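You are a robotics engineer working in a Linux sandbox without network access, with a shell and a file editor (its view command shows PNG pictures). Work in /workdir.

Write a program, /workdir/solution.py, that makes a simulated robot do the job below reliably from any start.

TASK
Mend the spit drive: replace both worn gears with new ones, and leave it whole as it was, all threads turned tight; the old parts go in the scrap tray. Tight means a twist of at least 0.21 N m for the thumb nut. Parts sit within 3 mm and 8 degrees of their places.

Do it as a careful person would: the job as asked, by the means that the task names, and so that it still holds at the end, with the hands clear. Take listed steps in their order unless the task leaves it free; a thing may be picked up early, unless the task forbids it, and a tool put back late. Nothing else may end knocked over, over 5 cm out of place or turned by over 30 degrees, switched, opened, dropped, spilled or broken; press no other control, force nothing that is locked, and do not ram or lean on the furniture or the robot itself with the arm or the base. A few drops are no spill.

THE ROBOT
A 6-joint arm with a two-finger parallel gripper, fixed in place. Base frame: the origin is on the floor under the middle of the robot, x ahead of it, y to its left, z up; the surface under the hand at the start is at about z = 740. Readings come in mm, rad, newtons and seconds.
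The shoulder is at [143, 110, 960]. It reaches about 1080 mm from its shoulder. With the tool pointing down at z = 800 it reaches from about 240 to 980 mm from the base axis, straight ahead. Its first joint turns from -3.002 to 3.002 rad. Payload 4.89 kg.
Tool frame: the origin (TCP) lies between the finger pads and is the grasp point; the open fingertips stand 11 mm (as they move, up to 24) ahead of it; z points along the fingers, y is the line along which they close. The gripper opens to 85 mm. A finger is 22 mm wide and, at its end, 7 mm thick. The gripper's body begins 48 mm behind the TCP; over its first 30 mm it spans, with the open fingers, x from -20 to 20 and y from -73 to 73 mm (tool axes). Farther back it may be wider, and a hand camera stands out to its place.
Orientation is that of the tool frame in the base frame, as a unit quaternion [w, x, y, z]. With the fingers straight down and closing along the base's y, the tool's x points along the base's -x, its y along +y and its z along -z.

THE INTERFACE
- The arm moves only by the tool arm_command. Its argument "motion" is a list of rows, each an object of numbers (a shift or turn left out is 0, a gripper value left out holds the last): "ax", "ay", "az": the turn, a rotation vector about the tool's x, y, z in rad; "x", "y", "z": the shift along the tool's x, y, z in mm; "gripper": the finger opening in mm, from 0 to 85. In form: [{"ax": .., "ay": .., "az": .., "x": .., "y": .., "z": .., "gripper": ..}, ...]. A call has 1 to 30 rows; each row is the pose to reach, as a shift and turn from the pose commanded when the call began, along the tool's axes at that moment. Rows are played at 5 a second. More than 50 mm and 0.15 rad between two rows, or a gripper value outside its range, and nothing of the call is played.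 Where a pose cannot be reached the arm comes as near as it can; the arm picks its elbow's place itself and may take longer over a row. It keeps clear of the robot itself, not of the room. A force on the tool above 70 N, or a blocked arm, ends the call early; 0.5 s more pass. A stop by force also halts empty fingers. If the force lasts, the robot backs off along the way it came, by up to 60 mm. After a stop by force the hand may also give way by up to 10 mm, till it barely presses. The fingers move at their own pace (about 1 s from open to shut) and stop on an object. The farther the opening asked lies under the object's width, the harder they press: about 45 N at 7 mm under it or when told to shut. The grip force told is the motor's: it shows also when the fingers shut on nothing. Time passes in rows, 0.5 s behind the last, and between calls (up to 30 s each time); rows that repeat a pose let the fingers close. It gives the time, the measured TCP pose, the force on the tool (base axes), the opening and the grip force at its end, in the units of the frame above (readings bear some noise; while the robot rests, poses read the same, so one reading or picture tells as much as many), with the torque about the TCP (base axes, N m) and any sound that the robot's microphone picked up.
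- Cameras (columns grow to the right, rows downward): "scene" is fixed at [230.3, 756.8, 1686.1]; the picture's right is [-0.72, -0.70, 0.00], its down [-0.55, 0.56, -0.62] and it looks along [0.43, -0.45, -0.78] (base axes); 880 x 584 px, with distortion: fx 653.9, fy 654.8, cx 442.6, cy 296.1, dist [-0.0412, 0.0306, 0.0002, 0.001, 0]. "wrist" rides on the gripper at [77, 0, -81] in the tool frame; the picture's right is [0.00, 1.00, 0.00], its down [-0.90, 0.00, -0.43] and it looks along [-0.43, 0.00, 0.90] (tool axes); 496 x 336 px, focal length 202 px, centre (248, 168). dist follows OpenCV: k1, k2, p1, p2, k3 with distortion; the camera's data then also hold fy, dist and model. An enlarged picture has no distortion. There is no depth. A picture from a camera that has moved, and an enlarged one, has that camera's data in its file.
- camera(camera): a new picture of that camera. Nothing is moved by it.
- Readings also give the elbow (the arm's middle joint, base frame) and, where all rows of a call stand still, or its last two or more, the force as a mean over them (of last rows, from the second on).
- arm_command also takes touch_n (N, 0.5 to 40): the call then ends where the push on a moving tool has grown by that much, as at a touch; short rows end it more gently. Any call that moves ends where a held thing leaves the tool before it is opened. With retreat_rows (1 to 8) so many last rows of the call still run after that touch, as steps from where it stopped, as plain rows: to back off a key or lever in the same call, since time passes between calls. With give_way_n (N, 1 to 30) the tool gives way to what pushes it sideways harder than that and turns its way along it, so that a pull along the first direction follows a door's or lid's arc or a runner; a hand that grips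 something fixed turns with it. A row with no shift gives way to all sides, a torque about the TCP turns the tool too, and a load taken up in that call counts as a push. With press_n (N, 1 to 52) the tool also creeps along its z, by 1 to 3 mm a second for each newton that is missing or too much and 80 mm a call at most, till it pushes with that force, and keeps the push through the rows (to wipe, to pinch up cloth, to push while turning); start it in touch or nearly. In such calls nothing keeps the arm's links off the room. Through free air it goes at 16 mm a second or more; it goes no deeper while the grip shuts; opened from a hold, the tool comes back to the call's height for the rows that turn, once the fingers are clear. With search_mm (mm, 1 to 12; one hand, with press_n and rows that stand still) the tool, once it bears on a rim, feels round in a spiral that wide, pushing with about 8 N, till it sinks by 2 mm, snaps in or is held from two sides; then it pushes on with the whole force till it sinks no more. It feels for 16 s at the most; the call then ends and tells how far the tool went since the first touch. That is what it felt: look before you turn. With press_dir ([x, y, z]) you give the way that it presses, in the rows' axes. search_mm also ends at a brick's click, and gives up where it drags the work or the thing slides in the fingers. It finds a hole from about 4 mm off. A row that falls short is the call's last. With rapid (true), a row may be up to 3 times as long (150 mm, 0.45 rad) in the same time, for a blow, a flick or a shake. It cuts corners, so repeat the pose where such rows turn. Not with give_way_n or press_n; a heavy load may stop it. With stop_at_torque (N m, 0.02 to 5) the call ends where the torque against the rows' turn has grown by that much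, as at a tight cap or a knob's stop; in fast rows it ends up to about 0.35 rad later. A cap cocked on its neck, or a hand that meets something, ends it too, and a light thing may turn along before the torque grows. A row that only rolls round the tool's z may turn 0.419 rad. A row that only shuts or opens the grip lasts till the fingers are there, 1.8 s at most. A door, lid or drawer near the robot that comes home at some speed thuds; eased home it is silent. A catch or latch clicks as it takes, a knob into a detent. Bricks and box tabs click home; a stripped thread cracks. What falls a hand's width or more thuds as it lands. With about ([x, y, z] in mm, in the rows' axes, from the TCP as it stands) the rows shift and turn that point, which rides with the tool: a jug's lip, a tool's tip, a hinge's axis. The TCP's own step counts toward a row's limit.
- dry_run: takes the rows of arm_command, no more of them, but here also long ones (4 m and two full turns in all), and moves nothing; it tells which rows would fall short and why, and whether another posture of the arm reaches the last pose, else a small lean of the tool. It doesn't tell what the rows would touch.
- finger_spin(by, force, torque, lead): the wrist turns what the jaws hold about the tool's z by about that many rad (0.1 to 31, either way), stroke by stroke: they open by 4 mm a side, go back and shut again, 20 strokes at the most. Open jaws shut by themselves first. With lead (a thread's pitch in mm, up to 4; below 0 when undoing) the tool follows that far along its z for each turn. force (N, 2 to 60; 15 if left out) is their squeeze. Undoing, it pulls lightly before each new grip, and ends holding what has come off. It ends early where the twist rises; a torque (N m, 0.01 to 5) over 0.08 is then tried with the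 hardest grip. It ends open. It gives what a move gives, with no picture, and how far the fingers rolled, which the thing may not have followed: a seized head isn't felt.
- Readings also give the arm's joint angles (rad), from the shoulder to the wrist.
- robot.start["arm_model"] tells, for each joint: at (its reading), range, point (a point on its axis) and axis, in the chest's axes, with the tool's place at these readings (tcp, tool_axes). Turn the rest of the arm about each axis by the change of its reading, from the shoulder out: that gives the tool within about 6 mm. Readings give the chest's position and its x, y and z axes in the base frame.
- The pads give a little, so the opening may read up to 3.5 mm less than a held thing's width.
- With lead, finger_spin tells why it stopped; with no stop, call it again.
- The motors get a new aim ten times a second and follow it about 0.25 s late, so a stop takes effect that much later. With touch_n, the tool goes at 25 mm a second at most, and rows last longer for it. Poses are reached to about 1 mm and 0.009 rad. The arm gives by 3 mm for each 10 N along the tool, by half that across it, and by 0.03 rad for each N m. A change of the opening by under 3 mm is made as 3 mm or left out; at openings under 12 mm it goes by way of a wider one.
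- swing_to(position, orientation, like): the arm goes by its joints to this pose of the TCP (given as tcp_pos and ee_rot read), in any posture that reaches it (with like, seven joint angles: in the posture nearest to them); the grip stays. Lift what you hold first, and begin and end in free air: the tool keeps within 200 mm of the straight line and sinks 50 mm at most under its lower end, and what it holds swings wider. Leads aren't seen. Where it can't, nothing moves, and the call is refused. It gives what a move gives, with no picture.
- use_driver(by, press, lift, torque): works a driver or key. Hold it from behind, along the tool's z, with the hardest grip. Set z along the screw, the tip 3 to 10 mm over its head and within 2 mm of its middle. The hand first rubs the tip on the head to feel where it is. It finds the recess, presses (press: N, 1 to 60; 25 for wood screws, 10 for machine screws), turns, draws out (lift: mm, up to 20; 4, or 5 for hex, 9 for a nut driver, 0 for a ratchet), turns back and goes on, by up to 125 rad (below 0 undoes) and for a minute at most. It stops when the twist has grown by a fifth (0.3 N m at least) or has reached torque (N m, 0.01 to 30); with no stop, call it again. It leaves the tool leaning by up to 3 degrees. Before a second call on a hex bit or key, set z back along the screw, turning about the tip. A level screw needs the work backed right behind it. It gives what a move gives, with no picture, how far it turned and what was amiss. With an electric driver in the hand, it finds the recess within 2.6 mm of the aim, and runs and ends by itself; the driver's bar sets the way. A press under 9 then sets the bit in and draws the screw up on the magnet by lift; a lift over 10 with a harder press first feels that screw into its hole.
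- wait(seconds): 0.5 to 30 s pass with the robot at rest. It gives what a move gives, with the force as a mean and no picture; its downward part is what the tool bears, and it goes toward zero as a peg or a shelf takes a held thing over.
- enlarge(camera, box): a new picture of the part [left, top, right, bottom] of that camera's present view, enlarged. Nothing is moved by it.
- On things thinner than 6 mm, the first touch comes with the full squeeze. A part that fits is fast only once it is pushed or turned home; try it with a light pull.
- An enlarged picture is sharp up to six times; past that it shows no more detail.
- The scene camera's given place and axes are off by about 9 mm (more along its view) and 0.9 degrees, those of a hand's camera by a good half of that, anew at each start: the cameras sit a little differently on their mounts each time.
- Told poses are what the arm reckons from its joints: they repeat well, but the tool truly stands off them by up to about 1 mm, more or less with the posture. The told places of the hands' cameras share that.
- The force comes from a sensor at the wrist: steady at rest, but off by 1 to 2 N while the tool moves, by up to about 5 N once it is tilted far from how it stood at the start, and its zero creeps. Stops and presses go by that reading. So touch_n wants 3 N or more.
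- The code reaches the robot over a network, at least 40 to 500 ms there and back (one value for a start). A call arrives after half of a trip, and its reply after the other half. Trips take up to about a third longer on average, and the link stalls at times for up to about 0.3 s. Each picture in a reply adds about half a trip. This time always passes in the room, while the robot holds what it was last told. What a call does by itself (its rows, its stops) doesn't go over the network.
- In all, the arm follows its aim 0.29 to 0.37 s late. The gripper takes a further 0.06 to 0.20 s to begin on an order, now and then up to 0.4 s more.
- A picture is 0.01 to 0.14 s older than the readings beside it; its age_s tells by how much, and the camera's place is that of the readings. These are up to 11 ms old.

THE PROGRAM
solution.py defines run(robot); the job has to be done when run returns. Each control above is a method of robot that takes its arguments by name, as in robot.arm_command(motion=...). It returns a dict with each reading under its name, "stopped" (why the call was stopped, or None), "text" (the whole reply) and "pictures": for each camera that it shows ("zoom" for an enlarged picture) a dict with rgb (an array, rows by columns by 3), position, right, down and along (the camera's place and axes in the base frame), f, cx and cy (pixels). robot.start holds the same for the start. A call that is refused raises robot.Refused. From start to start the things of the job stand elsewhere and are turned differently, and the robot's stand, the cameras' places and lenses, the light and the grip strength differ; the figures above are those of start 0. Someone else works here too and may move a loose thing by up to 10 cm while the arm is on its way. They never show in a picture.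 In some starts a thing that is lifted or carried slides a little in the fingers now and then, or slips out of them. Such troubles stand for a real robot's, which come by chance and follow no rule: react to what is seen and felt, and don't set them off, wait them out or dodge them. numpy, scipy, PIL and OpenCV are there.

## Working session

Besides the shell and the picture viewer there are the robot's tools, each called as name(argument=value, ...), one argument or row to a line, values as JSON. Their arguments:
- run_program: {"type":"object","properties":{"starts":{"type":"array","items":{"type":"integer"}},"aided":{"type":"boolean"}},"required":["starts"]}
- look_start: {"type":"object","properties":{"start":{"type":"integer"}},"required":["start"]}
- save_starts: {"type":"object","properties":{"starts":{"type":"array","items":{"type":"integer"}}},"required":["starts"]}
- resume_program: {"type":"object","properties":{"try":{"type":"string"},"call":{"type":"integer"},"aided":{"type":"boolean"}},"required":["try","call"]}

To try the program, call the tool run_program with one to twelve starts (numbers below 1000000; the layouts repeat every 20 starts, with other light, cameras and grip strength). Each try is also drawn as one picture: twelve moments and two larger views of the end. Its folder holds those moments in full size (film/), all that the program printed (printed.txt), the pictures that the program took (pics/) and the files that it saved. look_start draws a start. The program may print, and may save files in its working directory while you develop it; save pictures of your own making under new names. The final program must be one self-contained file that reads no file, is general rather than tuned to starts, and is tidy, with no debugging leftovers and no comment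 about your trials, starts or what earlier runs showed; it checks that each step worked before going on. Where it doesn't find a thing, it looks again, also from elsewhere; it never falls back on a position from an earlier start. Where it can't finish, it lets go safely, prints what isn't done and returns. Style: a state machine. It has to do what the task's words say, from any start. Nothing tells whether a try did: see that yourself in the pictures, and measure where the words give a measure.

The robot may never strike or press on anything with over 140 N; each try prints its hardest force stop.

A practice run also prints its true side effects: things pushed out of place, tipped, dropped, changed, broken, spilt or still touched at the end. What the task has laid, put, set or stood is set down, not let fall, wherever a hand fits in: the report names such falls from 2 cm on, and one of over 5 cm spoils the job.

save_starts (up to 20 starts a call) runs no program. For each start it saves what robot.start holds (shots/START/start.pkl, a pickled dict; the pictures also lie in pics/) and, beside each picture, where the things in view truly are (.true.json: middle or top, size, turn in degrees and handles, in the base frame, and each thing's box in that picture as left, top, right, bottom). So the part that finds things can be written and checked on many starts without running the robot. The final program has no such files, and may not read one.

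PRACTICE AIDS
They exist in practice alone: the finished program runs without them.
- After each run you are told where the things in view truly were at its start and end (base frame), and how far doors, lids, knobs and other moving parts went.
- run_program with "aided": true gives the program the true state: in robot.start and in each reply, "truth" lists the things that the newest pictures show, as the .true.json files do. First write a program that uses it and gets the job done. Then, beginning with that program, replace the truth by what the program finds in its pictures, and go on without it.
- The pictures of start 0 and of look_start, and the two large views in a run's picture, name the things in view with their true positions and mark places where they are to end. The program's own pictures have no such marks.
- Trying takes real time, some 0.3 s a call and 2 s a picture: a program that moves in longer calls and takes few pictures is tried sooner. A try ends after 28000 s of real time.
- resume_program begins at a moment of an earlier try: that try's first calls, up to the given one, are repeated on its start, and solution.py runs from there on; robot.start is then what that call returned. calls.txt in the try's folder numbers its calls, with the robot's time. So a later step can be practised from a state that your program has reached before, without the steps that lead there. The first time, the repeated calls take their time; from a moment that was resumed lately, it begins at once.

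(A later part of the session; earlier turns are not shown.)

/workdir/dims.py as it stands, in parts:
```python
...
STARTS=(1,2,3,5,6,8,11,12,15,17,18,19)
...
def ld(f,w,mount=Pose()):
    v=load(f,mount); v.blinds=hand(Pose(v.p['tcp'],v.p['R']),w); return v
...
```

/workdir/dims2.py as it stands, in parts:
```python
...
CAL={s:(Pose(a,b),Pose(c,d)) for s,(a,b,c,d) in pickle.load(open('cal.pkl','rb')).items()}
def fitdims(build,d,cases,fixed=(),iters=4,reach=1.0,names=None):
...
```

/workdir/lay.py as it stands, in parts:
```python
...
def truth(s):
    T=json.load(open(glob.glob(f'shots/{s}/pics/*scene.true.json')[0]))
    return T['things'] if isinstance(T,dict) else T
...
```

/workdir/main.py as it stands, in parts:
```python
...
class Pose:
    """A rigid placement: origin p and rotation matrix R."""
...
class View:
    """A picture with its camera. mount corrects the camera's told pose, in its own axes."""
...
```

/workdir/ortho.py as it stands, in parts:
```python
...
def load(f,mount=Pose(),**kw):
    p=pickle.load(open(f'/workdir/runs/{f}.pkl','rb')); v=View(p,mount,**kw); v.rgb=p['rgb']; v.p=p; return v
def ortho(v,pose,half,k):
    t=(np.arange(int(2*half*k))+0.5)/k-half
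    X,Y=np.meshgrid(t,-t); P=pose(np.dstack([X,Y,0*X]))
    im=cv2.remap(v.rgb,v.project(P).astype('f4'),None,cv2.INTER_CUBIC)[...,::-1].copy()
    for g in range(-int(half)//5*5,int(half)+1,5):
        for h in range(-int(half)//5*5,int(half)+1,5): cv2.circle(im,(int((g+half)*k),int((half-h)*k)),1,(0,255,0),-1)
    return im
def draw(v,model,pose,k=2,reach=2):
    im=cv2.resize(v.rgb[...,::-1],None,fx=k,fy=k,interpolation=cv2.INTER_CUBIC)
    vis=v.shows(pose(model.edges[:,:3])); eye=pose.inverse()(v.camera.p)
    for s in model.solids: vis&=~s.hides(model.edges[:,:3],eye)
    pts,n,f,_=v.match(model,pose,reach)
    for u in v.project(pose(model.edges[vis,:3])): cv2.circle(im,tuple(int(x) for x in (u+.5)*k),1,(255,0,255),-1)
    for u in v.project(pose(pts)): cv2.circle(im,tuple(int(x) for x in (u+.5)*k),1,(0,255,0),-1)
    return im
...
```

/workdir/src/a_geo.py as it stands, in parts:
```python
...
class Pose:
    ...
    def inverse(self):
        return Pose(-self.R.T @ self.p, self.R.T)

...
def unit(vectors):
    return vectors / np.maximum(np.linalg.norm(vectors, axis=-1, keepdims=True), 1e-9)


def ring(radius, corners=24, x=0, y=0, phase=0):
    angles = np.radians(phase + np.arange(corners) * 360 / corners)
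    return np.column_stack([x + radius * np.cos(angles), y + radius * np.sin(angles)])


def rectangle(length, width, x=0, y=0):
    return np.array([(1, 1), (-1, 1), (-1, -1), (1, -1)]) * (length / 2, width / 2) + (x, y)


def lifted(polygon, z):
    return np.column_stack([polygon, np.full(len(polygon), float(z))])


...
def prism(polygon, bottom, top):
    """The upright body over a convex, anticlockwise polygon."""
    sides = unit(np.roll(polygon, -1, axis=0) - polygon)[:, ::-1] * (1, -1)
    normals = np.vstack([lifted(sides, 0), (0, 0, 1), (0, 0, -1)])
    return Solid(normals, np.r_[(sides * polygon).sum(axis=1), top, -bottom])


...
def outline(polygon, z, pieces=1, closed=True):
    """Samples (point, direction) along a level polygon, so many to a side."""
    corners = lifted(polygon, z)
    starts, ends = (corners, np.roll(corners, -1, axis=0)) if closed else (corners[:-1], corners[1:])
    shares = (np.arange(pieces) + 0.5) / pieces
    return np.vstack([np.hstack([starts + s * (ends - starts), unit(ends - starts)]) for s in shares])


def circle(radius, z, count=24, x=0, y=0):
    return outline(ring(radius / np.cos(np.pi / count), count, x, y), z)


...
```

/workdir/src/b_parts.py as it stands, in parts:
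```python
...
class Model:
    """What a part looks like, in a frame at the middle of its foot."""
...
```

View /workdir/m.png

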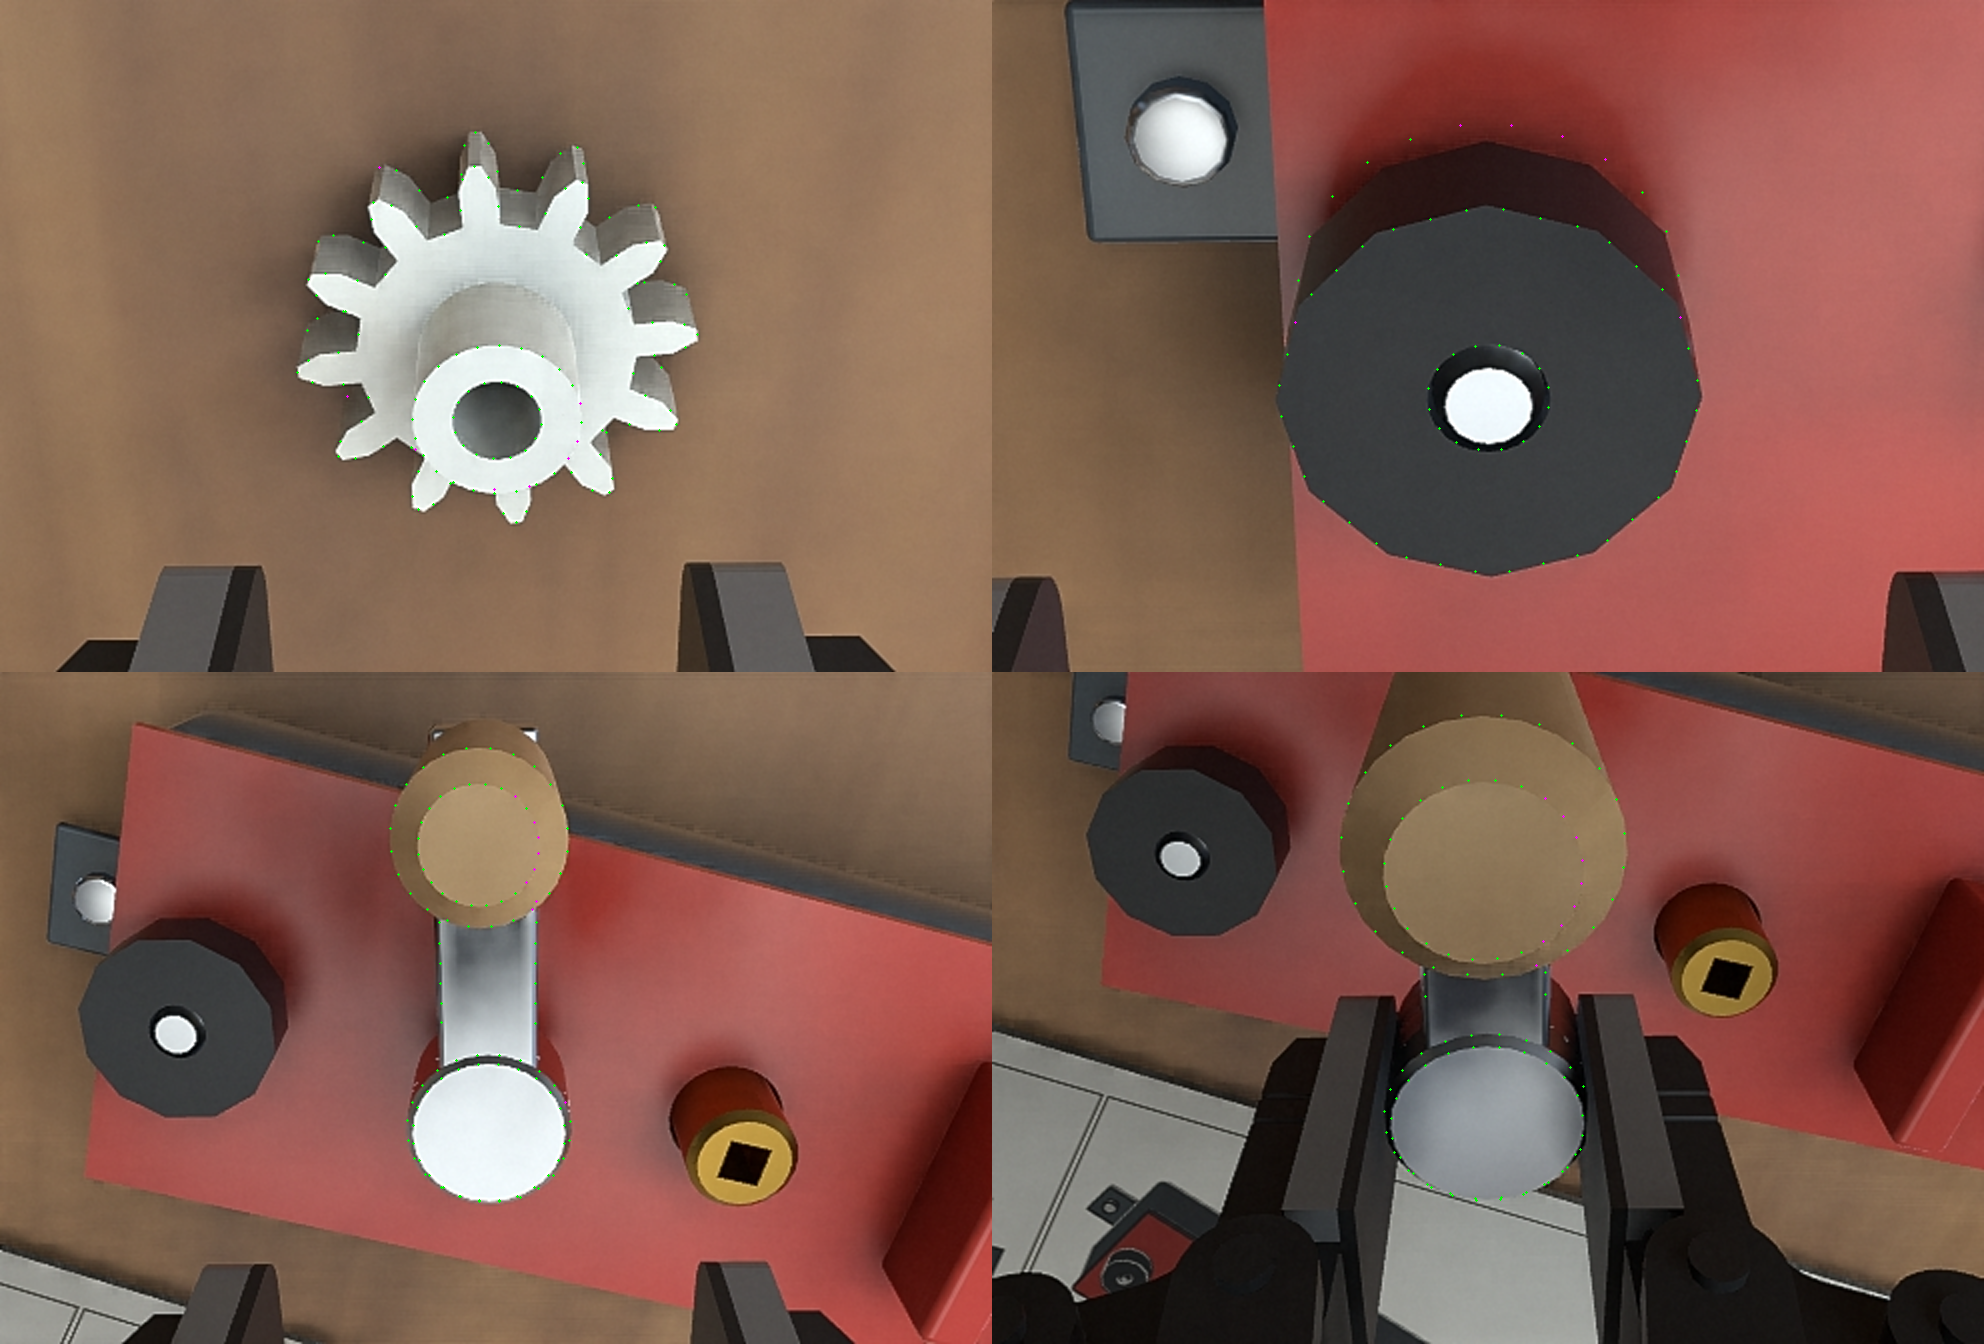

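```bash
cd /workdir && cat > dims3.py <<'E'
from dims2 import *
def nut(d):
    r,zt,rb,zb=d
    return Model(np.vstack([outline(ring(r,12),zt,3),outline(ring(r,12),zb,2),circle(rb,zt,16)]),[prism(ring(r,12),zb-1,zt)],[('black',lifted(ring(10,12),16))],30)
cases=[]
for s in STARTS:
    v=ld(f'014_start{s}/nut0',45,CAL[s][0]);v2=ld(f'014_start{s}/crank0',45,CAL[s][0]); cases.append([[v,v2],CAL[s][1]@at(154,0,37),FLAT])
n=fitdims(nut,[15,16,4.3,3],cases,names='r zt rb zb')
def rounded(L,W,r):
    a=np.radians(np.arange(0,91,30)); q=[]
    for k,(sx,sy) in enumerate(((1,1),(-1,1),(-1,-1),(1,-1))):
        q+=[(sx*(L/2-r)+r*np.cos(t+k*np.pi/2),sy*(W/2-r)+r*np.sin(t+k*np.pi/2)) for t in a]
    return np.array(q)
def sides(L,W,z,n,cut):
    c=rectangle(L,W); out=[]
    for a,b in zip(c,np.roll(c,-1,0)):
        u=unit(b-a); out.append(outline(np.array([a+cut*u,b-cut*u]),z,n,False))
    return np.vstack(out)
def tray(d):
    L,W,z,L2,W2=d
    return Model(np.vstack([sides(L,W,z,16,8),sides(L2,W2,z,8,8)]),[],[('grey',lifted(ring(30,12),4))],180)
cases=[];ims=[]
for s in STARTS:
    v=ld(f'014_start{s}/tray',30,CAL[s][0]); t=tr(v,'scrap tray'); cases.append([[v,ld(f'014_start{s}/ov1',85,CAL[s][0])],at(*t['centre'][:2],740,t['yaw']),FLAT])
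t=fitdims(tray,[130,100,30,124,94],cases,names='L W z L2 W2'); ims.append(draw(cases[3][0][0],tray(t),cases[3][1]))
for s in STARTS[:3]:
    print([x for x in pickle.load(open(f'runs/014_start{s}/ov1.pkl','rb'))['truth'] if x['name']=='leaflet'])
def leaf(d):
    L,y0,y1,z1=d
    c=np.array([(-L/2,y0,0),(L/2,y0,0),(L/2,y1,z1),(-L/2,y1,z1)]); e=[]
    for a,b in zip(c,np.roll(c,-1,0)): e+=[np.r_[a+(b-a)*k/25,unit(b-a)] for k in range(1,25)]
    return Model(np.array(e),[],[('grey',c.mean(0)[None])])
cases=[]
for s in STARTS:
    vs=[ld(f'014_start{s}/{n}',w,CAL[s][0]) for n,w in(('ov1',85),('ov0',85),('cal1',85),('tray',30))]; t=tr(vs[0],'leaflet'); cases.append([vs,at(*t['centre'][:2],740,t['yaw']),FLAT])
l=fitdims(leaf,[420,-96,38,265],cases,names='L y0 y1 z1',reach=3); ims.append(draw(cases[3][0][0],leaf(l),cases[3][1]))
v=load('014_start17/sc1'); ims.append(draw(v,leaf(l),cases[9][1])[:672,760:1752])
# start 4 calibration from open/closed pictures
cv2.imwrite('m.png',np.vstack([np.hstack(ims[:2]),np.hstack([ims[2],ims[2]*0])]))
E
time python3 dims3.py
```

```text
{'r': 15.06, 'zt': 15.7, 'rb': 4.29, 'zb': 4.77} fit 0.86 0.7 rms 0.32
{'L': 130.62, 'W': 100.71, 'z': 26.43, 'L2': 126.12, 'W2': 95.82} fit 0.75 0.71 rms 0.33
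[{'name': 'leaflet', 'centre': [926.0, 131.0, 873.0], 'size': [420.0, 193.0, 265.0], 'yaw': -97.0, 'tilt': 0, 'foot_top_z': [740.0, 1005.0]}]
[]
[]Traceback (most recent call last):
  File "/workdir/dims3.py", line 35, in <module>
    vs=[ld(f'014_start{s}/{n}',w,CAL[s][0]) for n,w in(('ov1',85),('ov0',85),('cal1',85),('tray',30))]; t=tr(vs[0],'leaflet'); cases.append([vs,at(*t['centre'][:2],740,t['yaw']),FLAT])
                                                                                                          ~~^^^^^^^^^^^^^^^^^
  File "/workdir/ortho.py", line 23, in tr
    return min(c,key=lambda t:np.linalg.norm(np.array(t['centre'][:2])-near[:2]))
ValueError: min() iterable argument is empty

real	0m4.294s
user	0m3.758s
sys	0m0.412s
```

View /workdir/m.png

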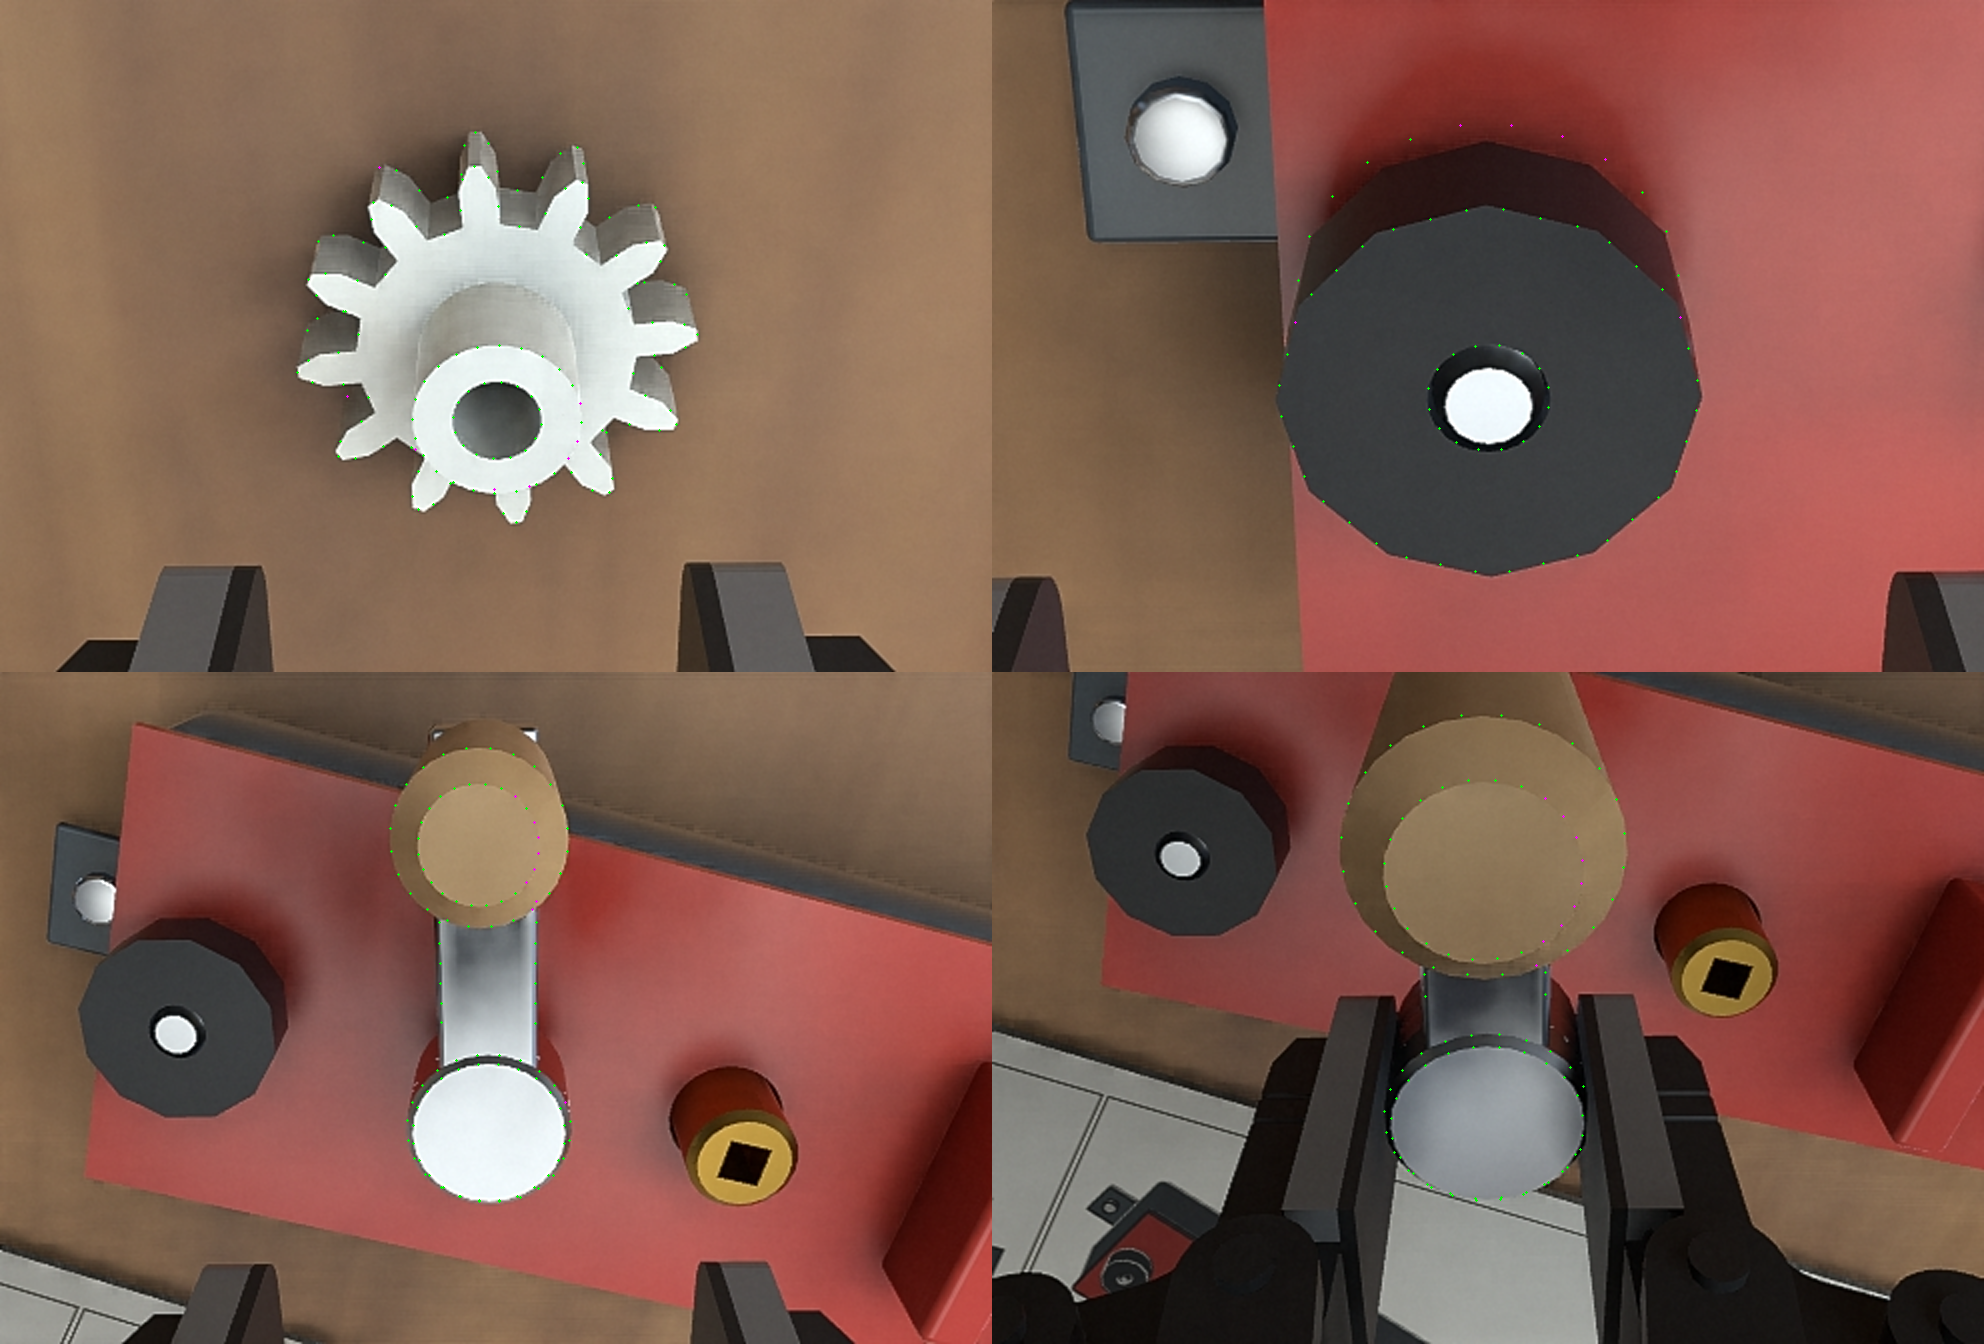

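```bash
cd /workdir && python3 - <<'E'
import re
s=open('dims3.py').read()
s=s.replace("t=tr(vs[0],'leaflet'); cases.append([vs,at(*t['centre'][:2],740,t['yaw']),FLAT])","""t=[x for f in glob.glob(f'runs/014_start{s}/*.pkl') for x in pickle.load(open(f,'rb'))['truth'] if x['name']=='leaflet']
    if t: t=t[0]; cases.append([vs,at(*t['centre'][:2],740,t['yaw']),FLAT]); print(s,(CAL[s][1].inverse()@cases[-1][1]).p,t['yaw'],end=' ')""").replace("from dims2 import *","from dims2 import *\nimport glob")
s=s.replace("for s in STARTS[:3]:\n    print([x for x in pickle.load(open(f'runs/014_start{s}/ov1.pkl','rb'))['truth'] if x['name']=='leaflet'])\n","")
s=s.replace("cases[3][0][0],leaf(l),cases[3][1]","cases[0][0][0],leaf(l),cases[0][1]").replace("v=load('014_start17/sc1'); ims.append(draw(v,leaf(l),cases[9][1])[:672,760:1752])","v=load('014_start1/sc1'); ims.append(draw(v,leaf(l),cases[0][1])[100:772,200:1192])")
s=s.replace("np.vstack([np.hstack(ims[:2]),np.hstack([ims[2],ims[2]*0])])","cv2.resize(np.hstack(ims),None,fx=.66,fy=.66,interpolation=cv2.INTER_AREA)")
open('dims3.py','w').write(s)
E
python3 dims3.py
```

```text
{'r': 15.06, 'zt': 15.7, 'rb': 4.29, 'zb': 4.77} fit 0.86 0.7 rms 0.32
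{'L': 130.62, 'W': 100.71, 'z': 26.43, 'L2': 126.12, 'W2': 95.82} fit 0.75 0.71 rms 0.33
1 [118.8 190.3   0. ] -97.0 2 [ -6.85 255.21   0.  ] -86.0 3 [  7.34 255.     0.  ] -78.0 5 [109.48 250.93   0.  ] -79.0 6 [-117.17  183.47    0.  ] -128.0 8 [-60.37 235.72   0.  ] -93.0 11 [ 24.97 220.96   0.  ] -102.0 12 [-62.12 217.72   0.  ] -89.0 15 [-59.22 225.57   0.  ] -82.0 17 [ 36.72 277.04   0.  ] -90.0 18 [ 17.11 228.03   0.  ] -90.0 19 [-70.07 229.91   0.  ] -79.0 {'L': 421.27, 'y0': -96.39, 'y1': 38.39, 'z1': 264.81} fit 0.68 0.39 rms 0.29
```

View /workdir/m.png

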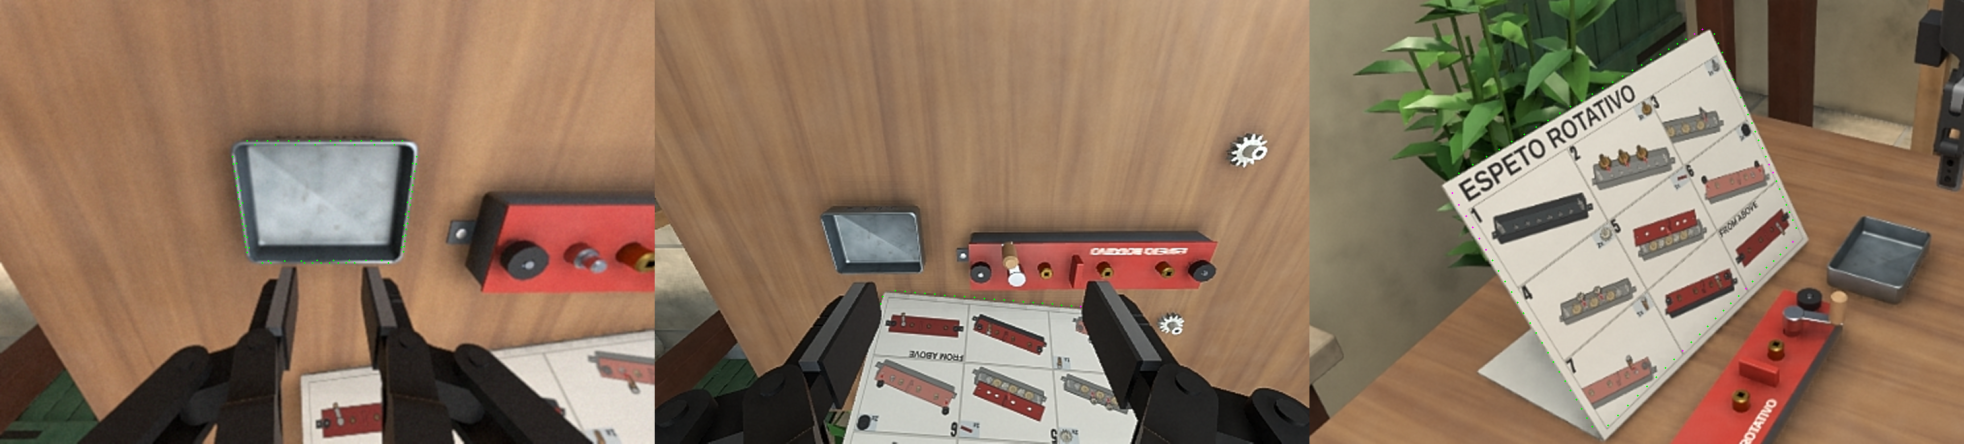

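```bash
cd /workdir
python3 - <<'E'
import pickle,numpy as np
np.set_printoptions(precision=7,suppress=True)
p=pickle.load(open('/workdir/runs/014_start5/cal0.pkl','rb')); print(p['right'],p['position'],p['f'],p['cx'])
from main import *
for s in (1,5,17):
  d=pickle.load(open(f'/workdir/shots/{s}/start.pkl','rb')); v=View(d['pictures']['wrist']); q=d['ee_rot']; T=Pose(d['tcp_pos'],Rotation.from_quat(np.roll(q,-1)).as_matrix()); S=T.inverse()@v.told; print(S.p,S.R.ravel())
E
grep -h -A3 "finger_spin" runs/011_start4/calls.txt | cut -c1-200 | tail -12; grep -h "twist" runs/01[01]_start4/printed.txt | cut -c1-420
```

```text
[ 0.9851  0.1719 -0.0025] [672.5 346.7 960.7] 338.7 249.7
[ 76.2   0.6 -80.9] [-0.0005863 -0.902168  -0.4313845  0.9999997 -0.0003128 -0.0007049
  0.000501  -0.4313848  0.9021679]
[ 76.5  -0.3 -81. ] [-0.0007069 -0.9026495 -0.4303759  0.9999997 -0.0005944 -0.0003958
  0.0001014 -0.430376   0.9026497]
[ 77.   -0.8 -80.6] [ 0.0001238 -0.9024961 -0.430698   0.9999985 -0.000621   0.0015887
 -0.0017012 -0.4306976  0.9024947]
52 220.8 s enlarge
53 275.4 s finger_spin
54 275.4 s enlarge
55 276.5 s wait
56 278.1 s arm_command
--
73 371.4 s finger_spin
74 436.7 s finger_spin
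75 484.2 s finger_spin
76 484.2 s enlarge
77 486.3 s arm_command
78 487.2 s arm_command
```

```bash
cd /workdir && python3 - <<'E'
from dims2 import *
a=np.radians(25.5); SEAT=Pose((77,0,-81),np.column_stack([(0,1,0),(-np.cos(a),0,-np.sin(a)),(-np.sin(a),0,np.cos(a))]))
E1=[];E2=[];E3=[]
for s in STARTS:
    cov=[t for t in truth(s) if t['name']=='drive cover'][0]; P0=at(*cov['centre'][:2],0,cov['yaw'])
    for n,l in(('ov0',(-180,-150,1020)),('ov1',(150,-150,1020)),('cal0',(-21,0,880)),('cal1',(-21,0,880)),('cal2',(-21,0,880)),('crank0',(105,0,870)),('crank1',(105,0,850))):
        v=load(f'014_start{s}/{n}'); T=v.told@SEAT.inverse(); E1.append(T.p-P0(l)); E2.append(v.p['tcp']-P0(l)); E3.append(np.degrees(Rotation.from_matrix(T.R.T@v.p['R']).as_rotvec()))
E1,E2,E3=map(np.array,(E1,E2,E3))
print('cam-cmd',E1.mean(0),E1.std(0)); print('read-cmd',E2.mean(0),E2.std(0)); print('read-cam',(E2-E1).mean(0),(E2-E1).std(0)); print(E3.mean(0),E3.std(0))
print(np.c_[E1,E2][:14])
E
```

```text
cam-cmd [ 0.12 -0.22 -0.19] [0.53 0.6  0.35]
read-cmd [ 0.05 -0.15  0.03] [0.38 0.5  0.36]
read-cam [-0.07  0.07  0.22] [0.4  0.48 0.23]
[-0.02 -0.01 -0.01] [0.09 0.07 0.08]
[[ 1.19  0.   -0.52  0.5  -0.3  -0.4 ]
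 [ 0.97  0.63 -0.23  0.4   0.4   0.2 ]
 [ 0.45  0.79 -0.27 -0.2   0.8   0.  ]
 [ 1.39  0.56 -0.4   0.6   0.1   0.  ]
 [ 1.02  0.44 -0.4   0.7   0.2   0.  ]
 [ 1.25  0.57  0.04  0.7   0.3   0.3 ]
 [ 0.85  1.32  0.22  0.2   1.    0.6 ]
 [ 0.62 -0.   -0.56  0.   -0.3  -0.4 ]
 [-0.35 -0.36 -1.04 -0.8  -0.7  -0.6 ]
 [-0.04  0.07 -0.27 -0.2   0.1   0.  ]
 [ 0.68  0.38 -0.01 -0.1   0.2   0.2 ]
 [ 0.38  0.27 -0.13 -0.2   0.2   0.2 ]
 [ 0.06  0.07 -0.32 -0.7  -0.4  -0.3 ]
 [-0.23  0.3  -0.51 -0.7   0.2  -0.6 ]]
```

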